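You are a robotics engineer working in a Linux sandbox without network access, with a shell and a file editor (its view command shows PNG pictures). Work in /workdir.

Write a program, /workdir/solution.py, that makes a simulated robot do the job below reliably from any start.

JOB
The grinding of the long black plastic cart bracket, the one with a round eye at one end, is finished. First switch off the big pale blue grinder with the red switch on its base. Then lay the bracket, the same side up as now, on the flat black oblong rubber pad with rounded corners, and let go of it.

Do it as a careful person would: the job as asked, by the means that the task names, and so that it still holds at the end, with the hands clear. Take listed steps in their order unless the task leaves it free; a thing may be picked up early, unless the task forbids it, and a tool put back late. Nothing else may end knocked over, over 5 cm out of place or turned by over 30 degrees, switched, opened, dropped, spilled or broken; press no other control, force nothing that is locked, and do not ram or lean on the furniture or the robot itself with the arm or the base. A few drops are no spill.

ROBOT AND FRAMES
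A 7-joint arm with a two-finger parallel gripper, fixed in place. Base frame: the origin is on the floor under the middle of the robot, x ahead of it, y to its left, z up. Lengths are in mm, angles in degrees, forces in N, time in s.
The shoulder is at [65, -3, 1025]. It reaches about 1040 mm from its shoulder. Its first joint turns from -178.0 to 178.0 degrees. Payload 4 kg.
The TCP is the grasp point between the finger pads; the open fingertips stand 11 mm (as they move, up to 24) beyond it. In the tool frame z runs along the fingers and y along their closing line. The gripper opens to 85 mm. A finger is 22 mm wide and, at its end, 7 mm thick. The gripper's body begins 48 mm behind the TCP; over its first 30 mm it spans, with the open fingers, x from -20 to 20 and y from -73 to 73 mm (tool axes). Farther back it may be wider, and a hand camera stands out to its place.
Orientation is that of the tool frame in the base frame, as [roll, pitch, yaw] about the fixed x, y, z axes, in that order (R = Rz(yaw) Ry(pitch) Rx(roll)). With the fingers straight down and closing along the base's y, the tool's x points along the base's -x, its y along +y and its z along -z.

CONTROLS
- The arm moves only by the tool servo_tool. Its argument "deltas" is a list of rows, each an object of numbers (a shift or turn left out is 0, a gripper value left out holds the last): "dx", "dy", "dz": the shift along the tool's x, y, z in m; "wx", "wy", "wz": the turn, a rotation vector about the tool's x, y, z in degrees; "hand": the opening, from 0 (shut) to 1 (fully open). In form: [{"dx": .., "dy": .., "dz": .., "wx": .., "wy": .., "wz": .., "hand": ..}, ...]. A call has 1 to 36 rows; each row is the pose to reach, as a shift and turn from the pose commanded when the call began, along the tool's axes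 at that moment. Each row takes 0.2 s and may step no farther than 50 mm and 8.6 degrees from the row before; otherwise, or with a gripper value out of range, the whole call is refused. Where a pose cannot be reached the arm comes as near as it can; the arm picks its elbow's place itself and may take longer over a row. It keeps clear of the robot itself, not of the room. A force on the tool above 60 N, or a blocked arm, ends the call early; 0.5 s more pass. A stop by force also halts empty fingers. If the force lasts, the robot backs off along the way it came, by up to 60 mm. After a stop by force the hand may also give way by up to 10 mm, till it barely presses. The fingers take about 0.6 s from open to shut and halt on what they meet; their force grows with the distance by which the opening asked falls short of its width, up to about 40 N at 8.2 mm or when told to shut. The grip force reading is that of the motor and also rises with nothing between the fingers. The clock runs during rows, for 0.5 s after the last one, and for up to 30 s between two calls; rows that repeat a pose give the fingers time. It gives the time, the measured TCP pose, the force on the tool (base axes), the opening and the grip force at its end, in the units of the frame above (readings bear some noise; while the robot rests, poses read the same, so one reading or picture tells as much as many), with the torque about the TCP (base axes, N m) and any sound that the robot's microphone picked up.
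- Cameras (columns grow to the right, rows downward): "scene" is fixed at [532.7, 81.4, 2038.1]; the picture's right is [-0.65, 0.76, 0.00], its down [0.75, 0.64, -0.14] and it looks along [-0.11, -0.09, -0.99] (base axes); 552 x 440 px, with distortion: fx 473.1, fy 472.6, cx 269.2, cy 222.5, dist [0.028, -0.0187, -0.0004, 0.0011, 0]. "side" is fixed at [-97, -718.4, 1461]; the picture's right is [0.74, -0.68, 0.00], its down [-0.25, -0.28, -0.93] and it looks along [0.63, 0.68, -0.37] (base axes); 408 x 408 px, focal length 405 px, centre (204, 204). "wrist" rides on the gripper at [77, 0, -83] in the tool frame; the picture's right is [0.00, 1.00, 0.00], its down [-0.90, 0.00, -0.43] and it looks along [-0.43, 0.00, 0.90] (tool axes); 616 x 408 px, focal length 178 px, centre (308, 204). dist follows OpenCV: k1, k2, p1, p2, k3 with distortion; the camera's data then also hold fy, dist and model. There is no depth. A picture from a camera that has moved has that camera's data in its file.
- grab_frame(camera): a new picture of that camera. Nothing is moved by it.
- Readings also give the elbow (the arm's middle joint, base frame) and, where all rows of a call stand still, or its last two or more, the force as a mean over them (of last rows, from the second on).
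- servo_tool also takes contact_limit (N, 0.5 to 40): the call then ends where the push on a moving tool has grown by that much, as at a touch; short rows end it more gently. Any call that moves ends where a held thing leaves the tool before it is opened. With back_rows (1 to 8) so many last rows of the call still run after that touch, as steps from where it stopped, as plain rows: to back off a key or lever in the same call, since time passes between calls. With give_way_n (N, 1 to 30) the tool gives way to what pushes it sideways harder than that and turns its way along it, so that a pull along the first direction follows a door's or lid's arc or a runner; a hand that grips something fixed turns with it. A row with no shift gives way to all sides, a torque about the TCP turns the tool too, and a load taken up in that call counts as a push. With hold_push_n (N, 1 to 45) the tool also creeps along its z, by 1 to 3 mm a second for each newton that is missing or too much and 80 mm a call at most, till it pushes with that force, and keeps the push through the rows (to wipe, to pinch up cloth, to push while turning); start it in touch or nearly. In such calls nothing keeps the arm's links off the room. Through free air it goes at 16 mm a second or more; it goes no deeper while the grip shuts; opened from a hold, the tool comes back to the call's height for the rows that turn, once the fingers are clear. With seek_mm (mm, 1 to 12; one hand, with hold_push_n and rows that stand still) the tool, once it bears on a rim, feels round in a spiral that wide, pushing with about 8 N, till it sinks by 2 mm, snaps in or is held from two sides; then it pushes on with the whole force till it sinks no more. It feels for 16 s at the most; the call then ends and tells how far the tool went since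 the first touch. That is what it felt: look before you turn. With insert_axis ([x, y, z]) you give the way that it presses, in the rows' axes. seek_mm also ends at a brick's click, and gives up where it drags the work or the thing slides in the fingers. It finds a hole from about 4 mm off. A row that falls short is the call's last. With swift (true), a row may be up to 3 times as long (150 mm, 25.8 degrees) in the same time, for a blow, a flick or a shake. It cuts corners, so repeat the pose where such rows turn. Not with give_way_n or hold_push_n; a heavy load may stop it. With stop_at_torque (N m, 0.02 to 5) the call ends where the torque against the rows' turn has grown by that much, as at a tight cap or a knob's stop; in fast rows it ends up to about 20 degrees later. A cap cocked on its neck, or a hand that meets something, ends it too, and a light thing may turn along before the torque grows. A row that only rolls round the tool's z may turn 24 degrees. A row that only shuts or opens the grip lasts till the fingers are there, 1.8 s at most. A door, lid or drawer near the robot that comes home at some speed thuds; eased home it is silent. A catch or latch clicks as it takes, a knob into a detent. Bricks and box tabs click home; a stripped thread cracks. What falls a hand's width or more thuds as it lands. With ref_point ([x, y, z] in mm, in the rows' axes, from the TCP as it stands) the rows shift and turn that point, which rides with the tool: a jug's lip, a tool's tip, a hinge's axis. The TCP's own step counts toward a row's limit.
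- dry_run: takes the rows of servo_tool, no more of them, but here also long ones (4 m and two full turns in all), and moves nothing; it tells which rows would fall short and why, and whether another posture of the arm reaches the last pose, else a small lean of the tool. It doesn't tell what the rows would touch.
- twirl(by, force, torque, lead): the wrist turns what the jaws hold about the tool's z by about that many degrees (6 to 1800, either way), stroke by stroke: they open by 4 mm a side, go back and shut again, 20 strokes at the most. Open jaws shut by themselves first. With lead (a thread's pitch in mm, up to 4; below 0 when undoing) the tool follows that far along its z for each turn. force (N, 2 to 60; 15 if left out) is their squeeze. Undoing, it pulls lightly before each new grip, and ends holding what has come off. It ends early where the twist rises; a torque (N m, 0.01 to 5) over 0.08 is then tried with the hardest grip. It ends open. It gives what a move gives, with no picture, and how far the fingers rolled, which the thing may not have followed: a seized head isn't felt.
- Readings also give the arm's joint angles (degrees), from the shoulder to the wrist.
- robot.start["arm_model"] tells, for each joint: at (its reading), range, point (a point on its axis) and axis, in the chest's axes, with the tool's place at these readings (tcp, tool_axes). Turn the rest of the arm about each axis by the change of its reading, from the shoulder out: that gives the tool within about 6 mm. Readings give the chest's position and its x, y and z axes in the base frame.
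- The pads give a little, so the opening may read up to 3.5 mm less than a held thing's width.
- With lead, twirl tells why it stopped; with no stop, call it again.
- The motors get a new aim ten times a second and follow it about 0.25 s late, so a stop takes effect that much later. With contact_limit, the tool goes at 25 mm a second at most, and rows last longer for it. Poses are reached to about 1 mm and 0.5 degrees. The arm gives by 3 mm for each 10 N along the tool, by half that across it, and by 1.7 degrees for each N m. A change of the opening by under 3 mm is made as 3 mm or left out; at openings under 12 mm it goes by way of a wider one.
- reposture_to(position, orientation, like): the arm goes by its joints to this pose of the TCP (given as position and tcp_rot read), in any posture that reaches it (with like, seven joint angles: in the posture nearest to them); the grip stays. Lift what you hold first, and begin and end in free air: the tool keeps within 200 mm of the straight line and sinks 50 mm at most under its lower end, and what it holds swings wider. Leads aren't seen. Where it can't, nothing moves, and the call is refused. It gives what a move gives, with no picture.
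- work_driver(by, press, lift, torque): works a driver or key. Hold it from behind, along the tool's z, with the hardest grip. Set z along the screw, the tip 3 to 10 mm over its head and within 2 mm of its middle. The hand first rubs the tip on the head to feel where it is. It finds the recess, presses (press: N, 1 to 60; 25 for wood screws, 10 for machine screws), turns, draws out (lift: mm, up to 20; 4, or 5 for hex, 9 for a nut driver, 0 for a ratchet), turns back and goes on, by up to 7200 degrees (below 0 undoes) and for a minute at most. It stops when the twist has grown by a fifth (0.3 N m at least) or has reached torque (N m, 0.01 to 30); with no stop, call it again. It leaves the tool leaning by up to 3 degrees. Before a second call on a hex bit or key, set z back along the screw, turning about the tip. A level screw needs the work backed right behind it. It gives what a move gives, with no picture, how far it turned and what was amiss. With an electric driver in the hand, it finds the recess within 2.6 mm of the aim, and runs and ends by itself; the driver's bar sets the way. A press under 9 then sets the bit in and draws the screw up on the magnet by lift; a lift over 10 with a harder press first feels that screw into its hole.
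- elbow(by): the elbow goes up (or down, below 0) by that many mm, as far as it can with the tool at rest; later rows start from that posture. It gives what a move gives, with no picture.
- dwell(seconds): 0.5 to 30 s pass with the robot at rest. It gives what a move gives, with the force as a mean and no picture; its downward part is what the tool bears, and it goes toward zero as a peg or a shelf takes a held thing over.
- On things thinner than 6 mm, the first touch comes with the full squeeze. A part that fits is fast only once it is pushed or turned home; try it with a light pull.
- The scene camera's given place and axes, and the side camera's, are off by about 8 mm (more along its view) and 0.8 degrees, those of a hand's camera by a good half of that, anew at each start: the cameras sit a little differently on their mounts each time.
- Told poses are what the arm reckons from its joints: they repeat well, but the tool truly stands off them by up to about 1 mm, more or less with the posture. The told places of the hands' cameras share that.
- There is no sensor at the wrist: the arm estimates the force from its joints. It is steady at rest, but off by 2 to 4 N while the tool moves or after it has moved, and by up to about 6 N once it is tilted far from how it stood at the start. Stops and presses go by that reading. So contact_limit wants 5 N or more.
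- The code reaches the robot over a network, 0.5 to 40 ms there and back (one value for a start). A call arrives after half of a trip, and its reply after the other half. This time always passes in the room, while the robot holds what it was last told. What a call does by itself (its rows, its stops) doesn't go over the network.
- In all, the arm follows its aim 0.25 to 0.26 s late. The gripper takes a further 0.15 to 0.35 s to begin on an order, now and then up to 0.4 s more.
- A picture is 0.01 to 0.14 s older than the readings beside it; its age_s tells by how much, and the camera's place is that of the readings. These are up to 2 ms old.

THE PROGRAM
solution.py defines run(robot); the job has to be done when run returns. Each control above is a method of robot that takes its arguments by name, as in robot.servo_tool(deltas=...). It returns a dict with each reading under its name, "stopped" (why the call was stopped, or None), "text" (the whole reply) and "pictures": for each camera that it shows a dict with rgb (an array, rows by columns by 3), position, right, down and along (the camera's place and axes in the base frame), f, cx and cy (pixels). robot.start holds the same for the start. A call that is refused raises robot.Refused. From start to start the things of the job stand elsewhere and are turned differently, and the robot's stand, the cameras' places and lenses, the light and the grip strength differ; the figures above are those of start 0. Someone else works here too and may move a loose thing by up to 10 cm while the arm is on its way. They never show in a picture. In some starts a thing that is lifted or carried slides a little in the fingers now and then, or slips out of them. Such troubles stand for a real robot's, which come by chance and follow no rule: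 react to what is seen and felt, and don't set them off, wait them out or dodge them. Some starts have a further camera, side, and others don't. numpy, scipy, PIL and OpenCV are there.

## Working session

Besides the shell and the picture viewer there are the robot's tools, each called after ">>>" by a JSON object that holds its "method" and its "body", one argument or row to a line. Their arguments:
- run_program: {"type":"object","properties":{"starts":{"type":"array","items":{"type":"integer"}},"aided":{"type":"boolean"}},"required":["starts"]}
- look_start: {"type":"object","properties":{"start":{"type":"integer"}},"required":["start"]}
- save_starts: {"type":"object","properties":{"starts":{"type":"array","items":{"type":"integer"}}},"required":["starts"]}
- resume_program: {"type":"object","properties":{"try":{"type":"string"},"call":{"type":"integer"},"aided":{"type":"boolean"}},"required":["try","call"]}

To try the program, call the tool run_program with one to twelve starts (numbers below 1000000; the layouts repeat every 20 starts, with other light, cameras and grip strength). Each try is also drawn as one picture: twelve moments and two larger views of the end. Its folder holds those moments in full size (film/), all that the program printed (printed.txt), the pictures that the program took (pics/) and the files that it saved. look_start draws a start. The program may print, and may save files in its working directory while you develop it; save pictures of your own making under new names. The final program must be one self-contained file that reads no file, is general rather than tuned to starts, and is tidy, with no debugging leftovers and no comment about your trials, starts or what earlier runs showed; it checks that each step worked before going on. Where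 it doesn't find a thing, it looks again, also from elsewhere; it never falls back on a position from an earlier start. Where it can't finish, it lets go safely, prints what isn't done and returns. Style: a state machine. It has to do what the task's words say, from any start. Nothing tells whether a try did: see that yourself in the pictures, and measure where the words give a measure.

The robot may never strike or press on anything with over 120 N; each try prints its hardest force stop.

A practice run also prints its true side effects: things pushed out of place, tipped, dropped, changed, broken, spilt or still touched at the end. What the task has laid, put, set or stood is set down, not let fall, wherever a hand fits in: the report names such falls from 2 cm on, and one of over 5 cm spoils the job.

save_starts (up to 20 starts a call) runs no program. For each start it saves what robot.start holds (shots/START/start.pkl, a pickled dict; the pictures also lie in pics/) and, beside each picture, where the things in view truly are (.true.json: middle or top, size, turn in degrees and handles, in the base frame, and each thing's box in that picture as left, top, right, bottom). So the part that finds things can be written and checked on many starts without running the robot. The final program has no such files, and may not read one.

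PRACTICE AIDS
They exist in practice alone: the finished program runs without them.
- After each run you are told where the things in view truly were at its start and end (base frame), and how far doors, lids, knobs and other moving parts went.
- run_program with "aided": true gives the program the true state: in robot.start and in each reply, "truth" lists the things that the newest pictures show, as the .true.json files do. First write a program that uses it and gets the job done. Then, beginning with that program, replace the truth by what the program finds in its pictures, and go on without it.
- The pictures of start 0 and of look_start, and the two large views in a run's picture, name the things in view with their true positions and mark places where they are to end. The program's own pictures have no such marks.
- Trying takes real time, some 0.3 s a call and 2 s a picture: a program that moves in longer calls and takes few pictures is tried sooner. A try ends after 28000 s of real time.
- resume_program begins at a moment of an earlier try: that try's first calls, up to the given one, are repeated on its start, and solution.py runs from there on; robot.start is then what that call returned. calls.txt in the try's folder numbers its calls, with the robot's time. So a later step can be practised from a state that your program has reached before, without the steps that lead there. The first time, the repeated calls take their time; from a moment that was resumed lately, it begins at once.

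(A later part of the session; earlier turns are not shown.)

```bash
cd /workdir; ls; ls dev; cat dev/build.sh; wc -l dev/p[0-9]_*.py; cat dev/p1_head.py dev/p2_view.py
```

```text
dev
pics
runs
shots
solution.py
start0
summ.py
build.sh
cal.py
data.py
ex1.py
ex2.py
ex3.py
ex4.py
geo.py
lg.py
lib.py
mk.py
mont.py
p1_head.py
p2_view.py
p3_switch.py
p4_outline.py
p5_more.py
p6_arm.py
p7_job.py
sm.py
t1.py
t10.py
t11.py
t12.py
t13.py
t14.py
t15.py
t2.py
t3.py
t4.py
t5.py
t6.py
t7.py
t8.py
t9.py
tp.py
z_debug.py
#!/bin/bash
cd /workdir/dev
if [ "$1" = final ]; then cat p[0-9]_*.py > ../solution.py; else cat p[0-9]_*.py z_debug.py $2 > ../solution.py; fi
python3 -c "import ast;ast.parse(open('/workdir/solution.py').read())"; wc -l ../solution.py
   80 dev/p1_head.py
  144 dev/p2_view.py
   71 dev/p3_switch.py
  129 dev/p4_outline.py
   70 dev/p5_more.py
  107 dev/p6_arm.py
  343 dev/p7_job.py
  944 total
"""Switch the big bench grinder off, then lay the cart bracket on the rubber pad.

All measuring is done with the wrist camera, whose mount is first calibrated from a few views.
Lengths are in mm, angles in degrees, forces in N, places in the base frame unless said otherwise.
"""
from collections import Counter, namedtuple
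from copy import copy
from itertools import combinations, product

import cv2
import numpy as np
from scipy.optimize import minimize
from scipy.spatial import KDTree
from scipy.spatial.transform import Rotation

UP = np.array([0.0, 0.0, 1.0])

# The hand, in the tool frame.
FULL_OPENING = 85.0
CAMERA_PLACE = np.array([77.0, 0.0, -84.0])
CAMERA_AXES = np.array([[0.0, -0.9027, -0.4303], [1.0, 0.0, 0.0], [0.0, -0.4303, 0.9027]])


# ---------------------------------------------------------------- geometry

def turn(axis, degrees):
    """Rotation matrix about 'x', 'y', 'z' or a unit vector."""
    axis = np.eye(3)['xyz'.index(axis)] if isinstance(axis, str) else axis
    return Rotation.from_rotvec(np.asarray(axis) * degrees, degrees=True).as_matrix()


def wrap(degrees):
    return (degrees + 180.0) % 360.0 - 180.0


class Pose:
    """A frame: its origin p and the matrix R of its axes."""

    def __init__(self, p, R=np.eye(3)):
        self.p, self.R = np.array(p, float), R

    def __call__(self, points):
        return self.p + np.asarray(points, float) @ self.R.T

    def __mul__(self, other):
        return Pose(self(other.p), self.R @ other.R)

    def inverse(self):
        return Pose(-self.p @ self.R, self.R.T)

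    def shifted(self, by):
        return Pose(self.p + by, self.R)

    @property
    def yaw(self):
        return np.degrees(np.arctan2(self.R[1, 0], self.R[0, 0]))

    @property
    def tilt(self):
        return np.degrees(np.arccos(np.clip(self.R[2, 2], -1, 1)))


def corners(xs, ys, zs):
    return np.array(list(product(xs, ys, zs)), float)


def fingertip(opening):
    """How far the fingertips stand beyond the TCP; they advance as their links swing shut."""
    return np.sqrt(57.2 ** 2 - (opening / 2 - 4.9) ** 2) - 32.1


def hand_parts(opening):
    """Convex parts of the gripper, as corner points in the tool frame."""
    tip, gap = fingertip(opening), opening / 2
    parts = [corners((-39, 39), (-34, 34), (-80, -68)), corners((-31, 31), (-22, 22), (-60,))]
    for side in (-1, 1):
        links = [(gap, tip - 36), (gap + 16, tip - 34), (gap + 33, tip - 48), (71, -80), (8, -80)]
        parts.append(corners((-12, 12), (side * gap, side * (gap + 9)), (tip - 38, tip)))
        parts.append(np.array([(x, side * y, z) for x in (-19, 19) for y, z in links]))
    return parts


# ---------------------------------------------------------------- pictures

class View:
    """A wrist picture with its camera's pose and a mask of what the hand doesn't hide."""

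    def __init__(self, picture, tool, opening, mount=None):
        self.rgb, self.tool = picture['rgb'], tool
        light = np.sqrt(self.rgb.astype(np.float32) / 255)
        self.gray = light.mean(2)
        self.tinted = self.gray + 1.5 * blur(light[..., 2] - light[..., 0], 0.8)
        self.size = self.gray.shape[::-1]
        f = picture['f']
        self.K = np.array([[f, 0, picture['cx'] - 0.5], [0, f, picture['cy'] - 0.5], [0, 0, 1]])
        axes = Rotation.from_matrix(np.column_stack([picture[k] for k in ('right', 'down', 'along')])).as_matrix()
        self.told = Pose(tool.p + axes @ CAMERA_AXES.T @ CAMERA_PLACE, axes)
        self.remount(np.zeros(6) if mount is None else mount)
        self.free = np.zeros(self.gray.shape, np.uint8)
        self.free[2:-2, 2:-2] = 1
        self.hide([tool(part) for part in hand_parts(opening)], 16 if mount is None else 3)

    def remount(self, mount):
        """Correct the told camera pose by a shift and a rotation vector along its own axes."""
        self.camera = self.told * Pose(mount[:3], Rotation.from_rotvec(mount[3:], degrees=True).as_matrix())

    def hide(self, parts, margin):
        for part in parts:
            hull = cv2.convexHull(np.round(np.clip(self.project(part), -1e4, 1e4)).astype(np.int32))
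            cv2.fillConvexPoly(self.free, hull, 0)
            cv2.polylines(self.free, [hull], True, 0, 2 * margin)

    def project(self, points):
        seen = (np.asarray(points, float) - self.camera.p) @ self.camera.R @ self.K.T
        return seen[..., :2] / np.maximum(seen[..., 2:], 1e-2)

    def ray(self, pixels):
        pixels = np.asarray(pixels, float)
        way = np.concatenate([pixels, np.ones_like(pixels[..., :1])], -1) @ np.linalg.inv(self.K).T @ self.camera.R.T
        return way / np.linalg.norm(way, axis=-1, keepdims=True)

    def pixel_area(self, place):
        """The area that one pixel covers at a place, across the line of sight."""
        seen = self.camera.inverse()(place)
        return seen[2] ** 3 / np.linalg.norm(seen) / self.K[0, 0] ** 2

    def from_above(self, image, grid, z):
        """An image of this view as it falls on the grid at height z, and where that is valid."""
        axes = np.column_stack([(grid.step, 0, 0), (0, grid.step, 0), np.append(grid.origin, z) - self.camera.p])
        warp = self.K @ self.camera.R.T @ axes
        u, v = np.meshgrid(np.arange(grid.size[0]), np.arange(grid.size[1]))
        ahead = warp[2, 0] * u + warp[2, 1] * v + warp[2, 2] > 1
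        free = cv2.warpPerspective(self.free, warp, grid.size, flags=cv2.WARP_INVERSE_MAP)
        flat = cv2.warpPerspective(image, warp, grid.size, flags=cv2.INTER_LINEAR | cv2.WARP_INVERSE_MAP)
        return flat, cv2.erode(free * ahead, np.ones((3, 3))).astype(np.float32)


class Grid:
    """A level raster over the box round some points."""

    def __init__(self, points, margin, step=2.0):
        points = np.atleast_2d(points)[:, :2]
        self.origin, self.step = points.min(0) - margin, step
        self.size = tuple(int(n) for n in (np.ptp(points, axis=0) + 2 * margin) / step + 1)

    def place(self, column, row):
        return self.origin + self.step * np.stack([column, row], -1)

    def towards(self, point, factor):
        """The same cells, scaled about a point."""
        other = copy(self)
        other.origin, other.step = point[:2] + factor * (self.origin - point[:2]), factor * self.step
        return other


def blur(image, sigma):
    return cv2.GaussianBlur(image, (0, 0), sigma)


def triangulate(views, pixels):
    """The point nearest to the pixels' rays, and its largest miss in pixels."""
    across = [np.eye(3) - np.outer(way, way) for way in (v.ray(q) for v, q in zip(views, pixels))]
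    point = np.linalg.lstsq(sum(across), sum(a @ v.camera.p for a, v in zip(across, views)), rcond=None)[0]
    return point, max(np.linalg.norm(v.project(point) - q) for v, q in zip(views, pixels))


# ---------------------------------------------------------------- the camera's mount

def follow(first, other, pixels):
    """Track pixels into another view, after undoing the camera's turn between the two."""
    def texture(gray):
        detail = blur(gray, 0.8) - blur(gray, 6)
        return np.clip(128 + 50 * detail / np.sqrt(blur(detail ** 2, 6) + 4e-4), 0, 255).astype(np.uint8)

    warp = other.K @ other.camera.R.T @ first.camera.R @ np.linalg.inv(first.K)
    turned = cv2.warpPerspective(other.gray, warp, first.size, flags=cv2.INTER_CUBIC | cv2.WARP_INVERSE_MAP,
                                 borderMode=cv2.BORDER_REPLICATE)
    free = cv2.erode(cv2.warpPerspective(other.free, warp, first.size, flags=cv2.WARP_INVERSE_MAP), np.ones((13, 13)))
    a, b = texture(first.gray), texture(turned)
    options = dict(winSize=(13, 13), maxLevel=3, criteria=(3, 40, 0.005))
    there, found, _ = cv2.calcOpticalFlowPyrLK(a, b, pixels, None, **options)
    back, returned, _ = cv2.calcOpticalFlowPyrLK(b, a, there, None, **options)
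    u, v = np.clip(np.round(there), 0, np.array(first.size) - 1).astype(int).T
    good = (found[:, 0] & returned[:, 0] & free[v, u] > 0) & (np.linalg.norm(back - pixels, axis=1) < 0.4)
    return cv2.perspectiveTransform(there[None], warp)[0], good


def calibrate(views):
    """Bundle adjustment of the mount from views shifted and turned from the first; None if it stays unsure."""
    first, others = views[0], views[1:]
    pixels = cv2.goodFeaturesToTrack(blur(first.gray, 1), 500, 0.004, 6, blockSize=7,
                                     mask=cv2.erode(first.free, np.ones((11, 11))))
    if pixels is None:
        return None
    seen, good = map(np.array, zip(*(follow(first, view, pixels[:, 0]) for view in others)))
    shifted = np.array([np.linalg.norm(view.told.p - first.told.p) > 20 for view in others])
    kept = good[shifted].any(0) & (good.sum(0) > 1)
    if kept.sum() < 30:
        return None
    pixels, seen, good = pixels[kept, 0], seen[:, kept], good[:, kept]

    def misses(mount, nearness):
        for view in views:
            view.remount(mount)
        points = first.camera.p + first.ray(pixels) * 1000 / nearness[:, None]
        return np.array([view.project(points) for view in others]) - seen

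    mount, nearness, prior = np.zeros(6), np.full(len(pixels), 2.0), np.array([8, 8, 8, 1, 1, 1.0]) ** -2
    for step in range(40):
        miss, spread, depths_only = misses(mount, nearness), max(0.3, 3 * 0.8 ** step), step < 3
        weight = good * (shifted[:, None] if depths_only else 1 / (spread ** 2 + (miss ** 2).sum(2)))
        by_depth = (misses(mount, nearness + 1e-3) - miss) / 1e-3
        by_mount = np.stack([(misses(mount + d, nearness) - miss) / 1e-3 for d in np.eye(6) * 1e-3], -1)
        own = np.einsum('vp,vpk,vpk->p', weight, by_depth, by_depth) + 1e-3
        mixed = np.einsum('vp,vpk,vpki->pi', weight, by_depth, by_mount)
        pull = np.einsum('vp,vpk,vpk->p', weight, by_depth, miss)
        normal = (np.einsum('vp,vpki,vpkj->ij', weight, by_mount, by_mount) + np.diag(prior)
                  - mixed.T @ (mixed / own[:, None]))
        slope = np.einsum('vp,vpki,vpk->i', weight, by_mount, miss) + prior * mount - mixed.T @ (pull / own)
        change = np.zeros(6) if depths_only else -np.linalg.solve(normal, slope)
        mount, nearness = mount + change, np.clip(nearness - (pull + mixed @ change) / own, 0.05, 15)
    miss = np.linalg.norm(misses(mount, nearness), axis=2)
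    sure = np.median(miss[good]) < 0.8 and np.sqrt(np.diag(np.linalg.inv(normal)))[:3].max() < 1.0
    return mount if sure and np.abs(mount[:3]).max() < 25 else None
```

```bash
cd /workdir; cat dev/p3_switch.py dev/p4_outline.py
```

```text
# ---------------------------------------------------------------- the grinder and its switch

Spot = namedtuple('Spot', 'middle area')
RedThing = namedtuple('RedThing', 'place area')


def red_spots(view):
    """Red patches of a view; each is trimmed of the glow round it and filled where glare whitens it."""
    rgb = blur(view.rgb.astype(np.float32), 0.7)
    means = rgb[view.free > 0].mean(0)
    rgb *= means.mean() / means
    excess = rgb[..., 0] - rgb[..., 1:].max(2)
    red = (excess > np.minimum(0.25 * (rgb[..., 0] + 25), 35)) & (rgb[..., 1] < 0.3 * rgb[..., 0] + rgb[..., 2])
    count, labels, stats, _ = cv2.connectedComponentsWithStats(
        cv2.morphologyEx(red * view.free, cv2.MORPH_CLOSE, np.ones((3, 3))))
    spots = []
    for label in range(1, count):
        if stats[label, cv2.CC_STAT_AREA] >= 8:
            v, u = np.nonzero(labels == label)
            core = excess[v, u] > 0.55 * np.percentile(excess[v, u], 95)
            filled = cv2.fillConvexPoly(np.zeros_like(view.free), cv2.convexHull(np.column_stack([u, v])[core]), 1)
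            pixels = cv2.findNonZero(filled)[:, 0]
            spots.append(Spot(pixels.mean(0), len(pixels)))
    return spots


def switch_sized_things(views):
    """Small red patches that two of the views show, with their places and their areas across the line of sight."""
    things = []
    for (first, firsts), (second, seconds) in combinations([(view, red_spots(view)) for view in views], 2):
        for a, b in product(firsts, seconds):
            place, miss = triangulate((first, second), (a.middle, b.middle))
            areas = a.area * first.pixel_area(place), b.area * second.pixel_area(place)
            if miss < 2.5 and min(areas) > 0.45 * max(areas) and 70 < np.mean(areas) < 500:
                things.append(RedThing(place, np.mean(areas)))
    return things


def pale_blue_share(view, place):
    """The share of pale blue paint round a place."""
    across = view.camera.R[:, :2] @ np.mgrid[-75:76:5, -75:76:5].reshape(2, -1)
    u, v = np.clip(np.round(view.project(place + across.T)), 0, np.array(view.size) - 1).astype(int).T
    scene = view.rgb[view.free > 0].astype(float)
    paint = view.rgb[v, u][view.free[v, u] > 0] / scene.mean(0)
    return np.sum((paint.mean(1) > 1.3) & (paint[:, 2] > 1.02 * paint[:, 0])) / max(len(paint), 300)


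def big_grinder_switch(views):
    """The place of a small red thing on a pale blue base, under the motor's big red warning label; or None."""
    def has_label(view, label):
        way = view.ray(view.project(label))
        return any(spot.area * view.pixel_area(label) > 1000 and np.linalg.norm(view.ray(spot.middle) - way) < 0.16
                   for spot in red_spots(view))

    def blueness(place):
        return np.mean([pale_blue_share(view, place) for view in views])

    places = [thing.place for thing in switch_sized_things(views)
              if blueness(thing.place) > 0.25 and any(has_label(view, thing.place + (15, 0, 105)) for view in views)]
    return min(places, key=lambda place: sum(np.linalg.norm(place - other) for other in places), default=None)


def squared_up(grinder, view):
    """The grinder's frame, turned onto the nearest level edges round it: those of its foot and of the bench."""
    flat, valid = view.from_above(view.gray, Grid(grinder.p, 200), grinder.p[2])
    slope = slopes(blur(flat, 1)) @ (1, 1j)
    weight = np.minimum(np.abs(slope), 0.03) ** 2 * cv2.erode(valid, np.ones((7, 7)))
    votes = np.bincount(np.round(np.angle(slope, deg=True) - grinder.yaw + 45).astype(int).ravel() % 90, weight.ravel(), 90)
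    return grinder * Pose(np.zeros(3), turn('z', np.argmax(np.convolve(votes, (1, 2, 1), 'same')) - 45))


# ---------------------------------------------------------------- finding things by their outlines

Outline = namedtuple('Outline', 'points normals signed')
Match = namedtuple('Match', 'pose score')


def line(start, end, z):
    """Edge samples as rows of point and normal; the normal is to the right of the way."""
    way = np.subtract(end, start)
    count = int(np.linalg.norm(way) / 5) + 1
    normal = np.array([way[1], -way[0]]) / np.linalg.norm(way)
    return [(*(start + way * (i + 0.5) / count), z, *normal, 0) for i in range(count)]


def arc(middle, radius, start, end, z):
    count = int(np.radians(end - start) * radius / 5) + 1
    angles = np.radians(start + (end - start) * (np.arange(count) + 0.5) / count)
    return [(middle[0] + radius * c, middle[1] + radius * s, z, c, s, 0) for c, s in zip(np.cos(angles), np.sin(angles))]


def outline(edges, signed):
    rows = np.concatenate(edges)
    return Outline(rows[:, :3], rows[:, 3:], signed)


# The bracket's frame: the origin in the middle of its underside, x towards the eye, z up.
BRACKET = outline([line((-101, 14), (-101, -14), 28), line((-101, -14), (55, -18), 28), line((55, 18), (-101, 14), 28),
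                   arc((77, 0), 24, 0, 360, 38), arc((77, 0), 8, 0, 360, 38)], signed=False)
PINCH = np.array([24.0, 0.0, 31.0])
RIBS = outline([line(*[(x, y + side) for x in (-20, 50)][::int(np.sign(side))], 32) for y in (-11, 11) for side in (-1.5, 1.5)],
               signed=False)
BRACKET_PARTS = [corners((-101, 55), (-18, 18), (0, 33)), corners((53, 101), (-24, 24), (0, 38))]

# The pad's frame: the origin in the middle of its top, which looks lighter and bluer than its rim.
PAD_THICKNESS = 16.0
PAD = outline([line((38, -20), (38, 20), 0), arc((4, 20), 34, 0, 90, 0), line((4, 54), (-25, 54), 0),
               arc((-25, 41), 13, 90, 180, 0), line((-38, 41), (-38, -41), 0), arc((-25, -41), 13, 180, 270, 0),
               line((-25, -54), (4, -54), 0), arc((4, -20), 34, 270, 360, 0)], signed=True)


def slopes(image):
    return np.dstack([cv2.Scharr(image, cv2.CV_32F, 1, 0), cv2.Scharr(image, cv2.CV_32F, 0, 1)]) / 32


def edge_score(slope, normal, signed):
    """Up to 1 where the brightness changes clearly and along the normal alone."""
    across = slope[..., 0] * normal[..., 0] + slope[..., 1] * normal[..., 1]
    along = slope[..., 0] * normal[..., 1] - slope[..., 1] * normal[..., 0]
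    return across * (-np.abs(across) if signed else across) / (across ** 2 + 3 * along ** 2 + 0.005 ** 2)


def sweep(views, shape, area, z, yaws, count=4):
    """The best few level poses of an outline at height z over the box round area, found on a raster."""
    grid = Grid(area, np.linalg.norm(shape.points[:, :2], axis=1).max() + 6)
    border = int((np.min(area, axis=0)[0] - grid.origin[0]) / grid.step)
    ways = np.float32([turn('z', 15 * i)[:2, 0] for i in range(24)])
    fields = {}
    for level in set(shape.points[:, 2]):
        total, seen = 0, 0
        for view in views:
            flat, valid = view.from_above(view.tinted, grid, z + level)
            slope = slopes(blur(flat, 0.7))
            total, seen = total + np.array([edge_score(slope, way, shape.signed) * valid for way in ways]), seen + valid
        fields[level] = total / np.maximum(seen, 1), np.minimum(seen, 1)
    columns, rows = np.array(grid.size) - 2 * border
    best, best_yaw = np.full((rows, columns), -1.0), np.zeros((rows, columns))
    for yaw in yaws:
        points, normals = shape.points @ turn('z', yaw).T, shape.normals @ turn('z', yaw).T
        bins = np.round(np.degrees(np.arctan2(normals[:, 1], normals[:, 0])) / 15).astype(int)
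        total, seen = np.zeros((2, rows, columns), np.float32)
        for (u, v), level, way in zip(border + np.round(points[:, :2] / grid.step).astype(int), shape.points[:, 2], bins):
            total += fields[level][0][way, v:v + rows, u:u + columns]
            seen += fields[level][1][v:v + rows, u:u + columns]
        score = total / np.maximum(seen, 0.7 * len(points))
        best_yaw[score > best] = yaw
        best = np.maximum(best, score)
    v, u = np.nonzero(best == cv2.dilate(best, np.ones((9, 9))))
    return [Pose([*grid.place(u[i] + border, v[i] + border), z], turn('z', best_yaw[v[i], u[i]]))
            for i in np.argsort(-best[v, u])[:count]]


def refine(views, shape, pose, steps):
    """Fit an outline in the pictures. Steps are the first tries along and about its axes; 0 holds one fast."""
    steps = np.array(steps, float)

    def moved(change):
        full = np.zeros(6)
        full[steps > 0] = change * steps[steps > 0]
        return pose * Pose(full[:3], Rotation.from_rotvec(full[3:], degrees=True).as_matrix())

    def score(change, fields):
        there = moved(change)
        points, tangents = there(shape.points), np.cross(UP, shape.normals) @ there.R.T
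        total, seen = 0.0, 0.0
        for view, field in zip(views, fields):
            pixels = view.project(points)
            way = view.project(points + tangents) - pixels
            normal = way[:, ::-1] * (-1, 1) / (np.linalg.norm(way, axis=1, keepdims=True) + 1e-9)
            sample = cv2.remap(field, pixels[None].astype(np.float32), None, cv2.INTER_LINEAR)[0]
            total += edge_score(sample, normal, shape.signed) @ sample[:, 2]
            seen += sample[:, 2].sum()
        return total / max(seen, 0.5 * len(points) * len(views))

    change = np.zeros(np.count_nonzero(steps))
    for sigma, size in ((1.5, 1.0), (0.7, 0.4)):
        fields = [np.dstack([slopes(blur(view.tinted, sigma)), view.free]).astype(np.float32) for view in views]
        simplex = change + size * np.vstack([np.zeros(len(change)), np.eye(len(change))])
        fit = minimize(lambda c: -score(c, fields), change, method='Nelder-Mead',
                       options=dict(initial_simplex=simplex, xatol=0.05, fatol=1e-3, maxfev=150))
        change = fit.x
    return Match(moved(change), -fit.fun)


def locate(views, shape, area, levels, yaws, steps):
    """The best match of a level outline with its origin over the box round area, at one of the levels."""
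    guesses = [guess for z in levels for guess in sweep(views, shape, area, z, yaws)]
    return max((refine(views, shape, guess, steps) for guess in guesses), key=lambda match: match.score)


def ribs_up(views, bracket):
    """Whether the bracket shows the two ribs of its upper side."""
    return refine(views, RIBS, bracket, (0, 0.5, 0, 0, 0, 0)).score > 0.5


def mask_bracket(views, bracket):
    for view in views:
        view.hide([bracket(part) for part in BRACKET_PARTS], 3)
```

```bash
cd /workdir; cat dev/p5_more.py dev/p6_arm.py
```

```text
def pitched(degrees, about):
    """A turn about the y axis through a point."""
    return Pose(about, turn('y', degrees)) * Pose(-np.asarray(about, float))


def seat_in_hand(at_grasp, seat, view):
    """The held bracket's pose in the tool frame, from how its marks have moved since the picture at the grasp."""
    face = corners(np.arange(-101, 20, 0.75), np.arange(-12, 12.1, 1.5), (28,))

    def marks(shot, detail, pose):
        pixels = shot.project((shot.tool * pose)(face)).astype(np.float32)
        values = cv2.remap(detail, pixels[None], None, cv2.INTER_LINEAR)[0]
        return (values - values.mean()) / (values.std() + 1e-6)

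    def slid(change):
        return seat * Pose([change[0], 0, change[1]]) * pitched(change[2], PINCH)

    guesses = corners((-8, 0, 8), (-8, 0), (-16, -8, 0, 8))
    for sigma in (3, 1):
        before, now = (blur(shot.gray, sigma) - blur(shot.gray, 4 * sigma) for shot in (at_grasp, view))
        known = marks(at_grasp, before, seat)

        def mismatch(change):
            return -np.mean(known * marks(view, now, slid(change)))

        fits = [minimize(mismatch, guess, method='Nelder-Mead',
                         options=dict(initial_simplex=guess + sigma * np.eye(4, 3), xatol=0.1, fatol=1e-3))
                for guess in sorted(guesses, key=mismatch)[:3]]
        guesses = [fit.x for fit in fits]
    best = min(fits, key=lambda fit: fit.fun)
    return Match(slid(best.x), -best.fun)


def edge_points(main, others, area, bench):
    """Places of the details that one view shows, by sweeping a level plane through the other views."""
    def mean(image):
        return cv2.blur(image, (5, 5))

    def patches(view, grid, z):
        flat, valid = view.from_above(blur(view.gray, 0.7), grid, z)
        return flat, valid, np.sqrt(np.maximum(mean(flat * flat) - mean(flat) ** 2, 0))

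    grid, levels, eye = Grid(area, 0, 2.5), bench + np.arange(-24.0, 200.0, 4.0), main.camera.p
    flat, valid, spread = patches(main, grid, bench)
    scores = []
    for z in levels:
        total, count = 0, 0
        for view in others:
            other, seen, other_spread = patches(view, grid.towards(eye, (eye[2] - z) / (eye[2] - bench)), z)
            total = total + seen * (mean(flat * other) - mean(flat) * mean(other)) / (spread * other_spread + 2e-5)
            count = count + seen
        scores.append(total / np.maximum(count, 2))
    scores = np.array(scores)
    best, score = scores.argmax(0), scores.max(0)
    rival = np.where(np.abs(np.arange(len(levels))[:, None, None] - best) > 3, scores, -1).max(0)
    v, u = np.nonzero((score > 0.75) & (score > rival + 0.1) & (spread > 0.012) & (valid > 0))
    foot = np.column_stack([grid.place(u, v), np.full(len(u), bench)])
    return foot + (eye - foot) * ((levels[best[v, u]] - bench) / (eye[2] - bench))[:, None]


def clutter(views, pad):
    """Points of things round the pad that stand higher than it, as far as three views agree on them."""
    area, bench = [pad.p - 300, pad.p + 300], pad.p[2] - PAD_THICKNESS
    clouds = [edge_points(main, [view for view in views if view is not main], area, bench) for main in views]
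    points = np.concatenate(clouds)
    points = points[(points[:, 2] > pad.p[2] + 6) & (np.abs(pad.inverse()(points)[:, :2]) > (46, 62)).any(1)]
    support = sum(KDTree(cloud).query_ball_point(points, 6, return_length=True) >= 3 for cloud in clouds)
    return np.unique(np.round(points[support >= 3] / 4), axis=0) * 4


# ---------------------------------------------------------------- moving

SHOULDER = np.array([60.0, 0.0, 1025.0])
WRIST = np.array([0.0, 0.0, -309.5])
WRIST_REACH = 724.0
DOWN = np.diag([-1.0, 1.0, -1.0])


class Trouble(Exception):
    """A step didn't go as planned."""


class Slipped(Trouble):
    """The bracket has left the fingers."""


def camera_at(place, R):
    """The tool's pose that puts the camera at a place."""
    return Pose(place - R @ CAMERA_PLACE, R)


def overreach(tool):
    return np.linalg.norm(tool(WRIST) - SHOULDER) - WRIST_REACH


def within_reach(tool):
    """The pose, drawn in along -x as far as the arm's length asks."""
    while overreach(tool) > 0 and tool(WRIST)[0] > 200:
        tool = tool.shifted((-5, 0, 0))
    return tool


class Arm:
    """The robot's controls in terms of poses; every move checks that it arrived and that nothing was lost."""

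    def __init__(self, robot):
        self.robot, self.reading, self.mount, self.holding = robot, robot.start, None, False

    @property
    def tool(self):
        return Pose(self.reading['position'], Rotation.from_euler('xyz', self.reading['tcp_rot'], degrees=True).as_matrix())

    @property
    def opening(self):
        return self.reading['gripper_width']

    def call(self, control, **arguments):
        try:
            self.reading = control(**arguments)
        except self.robot.Refused as refusal:
            raise Trouble(f'a move was refused ({refusal})') from refusal
        if self.holding and self.opening < 20:
            self.holding = False
            raise Slipped('the bracket slipped out of the fingers')

    def servo(self, goal, step, **options):
        """Go straight towards a pose, by rows of at most step mm, till it is reached or a call is stopped."""
        count = 37
        while count > 36:
            way = self.tool.inverse() * goal
            spin = Rotation.from_matrix(way.R).as_rotvec(degrees=True)
            count = int(max(np.linalg.norm(way.p) / step, np.linalg.norm(spin) / 7.5)) + 1
            rows = np.outer(np.arange(1, count + 1) / count, np.append(way.p / 1000, spin))[:36]
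            self.call(self.robot.servo_tool, **options,
                      deltas=[dict(zip(('dx', 'dy', 'dz', 'wx', 'wy', 'wz'), row)) for row in rows.tolist()])
            if self.reading['stopped'] or np.linalg.norm((self.tool.inverse() * goal).p) > np.linalg.norm(way.p):
                break

    def move(self, goal, step=40):
        self.servo(goal, step)
        left = self.tool.inverse() * goal
        if self.reading['stopped'] or np.linalg.norm(left.p) > 8 or Rotation.from_matrix(left.R).magnitude() > 0.07:
            raise Trouble(f"a move ended short ({self.reading['stopped'] or 'out of reach'})")

    def feel(self, goal, step):
        """Creep towards a pose; True if it is stopped twice at one place, which noise in the force doesn't do."""
        stop = np.inf
        while True:
            self.servo(goal, step, contact_limit=8)
            if not self.reading['stopped']:
                return False
            left = np.linalg.norm(goal.p - self.tool.p)
            if left > stop - 2:
                return True
            stop = left

    def swing_to(self, goal):
        """Go by the joints, in the free air before the bench, into an upright posture with the last joint off its stops."""
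        bearing = np.degrees(np.arctan2(*goal(WRIST)[1::-1]))
        roll = wrap(180 - bearing + np.degrees(np.arctan2(-goal.R[0, 1], goal.R[1, 1])))
        self.call(self.robot.reposture_to, position=goal.p.tolist(), like=[bearing, 10, 0, 70, 0, 80, roll],
                  orientation=Rotation.from_matrix(goal.R).as_euler('xyz', degrees=True).tolist())
        self.move(goal)

    def open(self, width):
        self.holding = False
        self.call(self.robot.servo_tool, deltas=[{'hand': width / FULL_OPENING}] * 3)

    def shut(self):
        self.open(0.0)

    def look(self, tool=None):
        if tool is not None:
            self.move(tool)
        return View(self.robot.grab_frame(camera='wrist')['pictures']['wrist'], self.tool, self.opening, self.mount)
```

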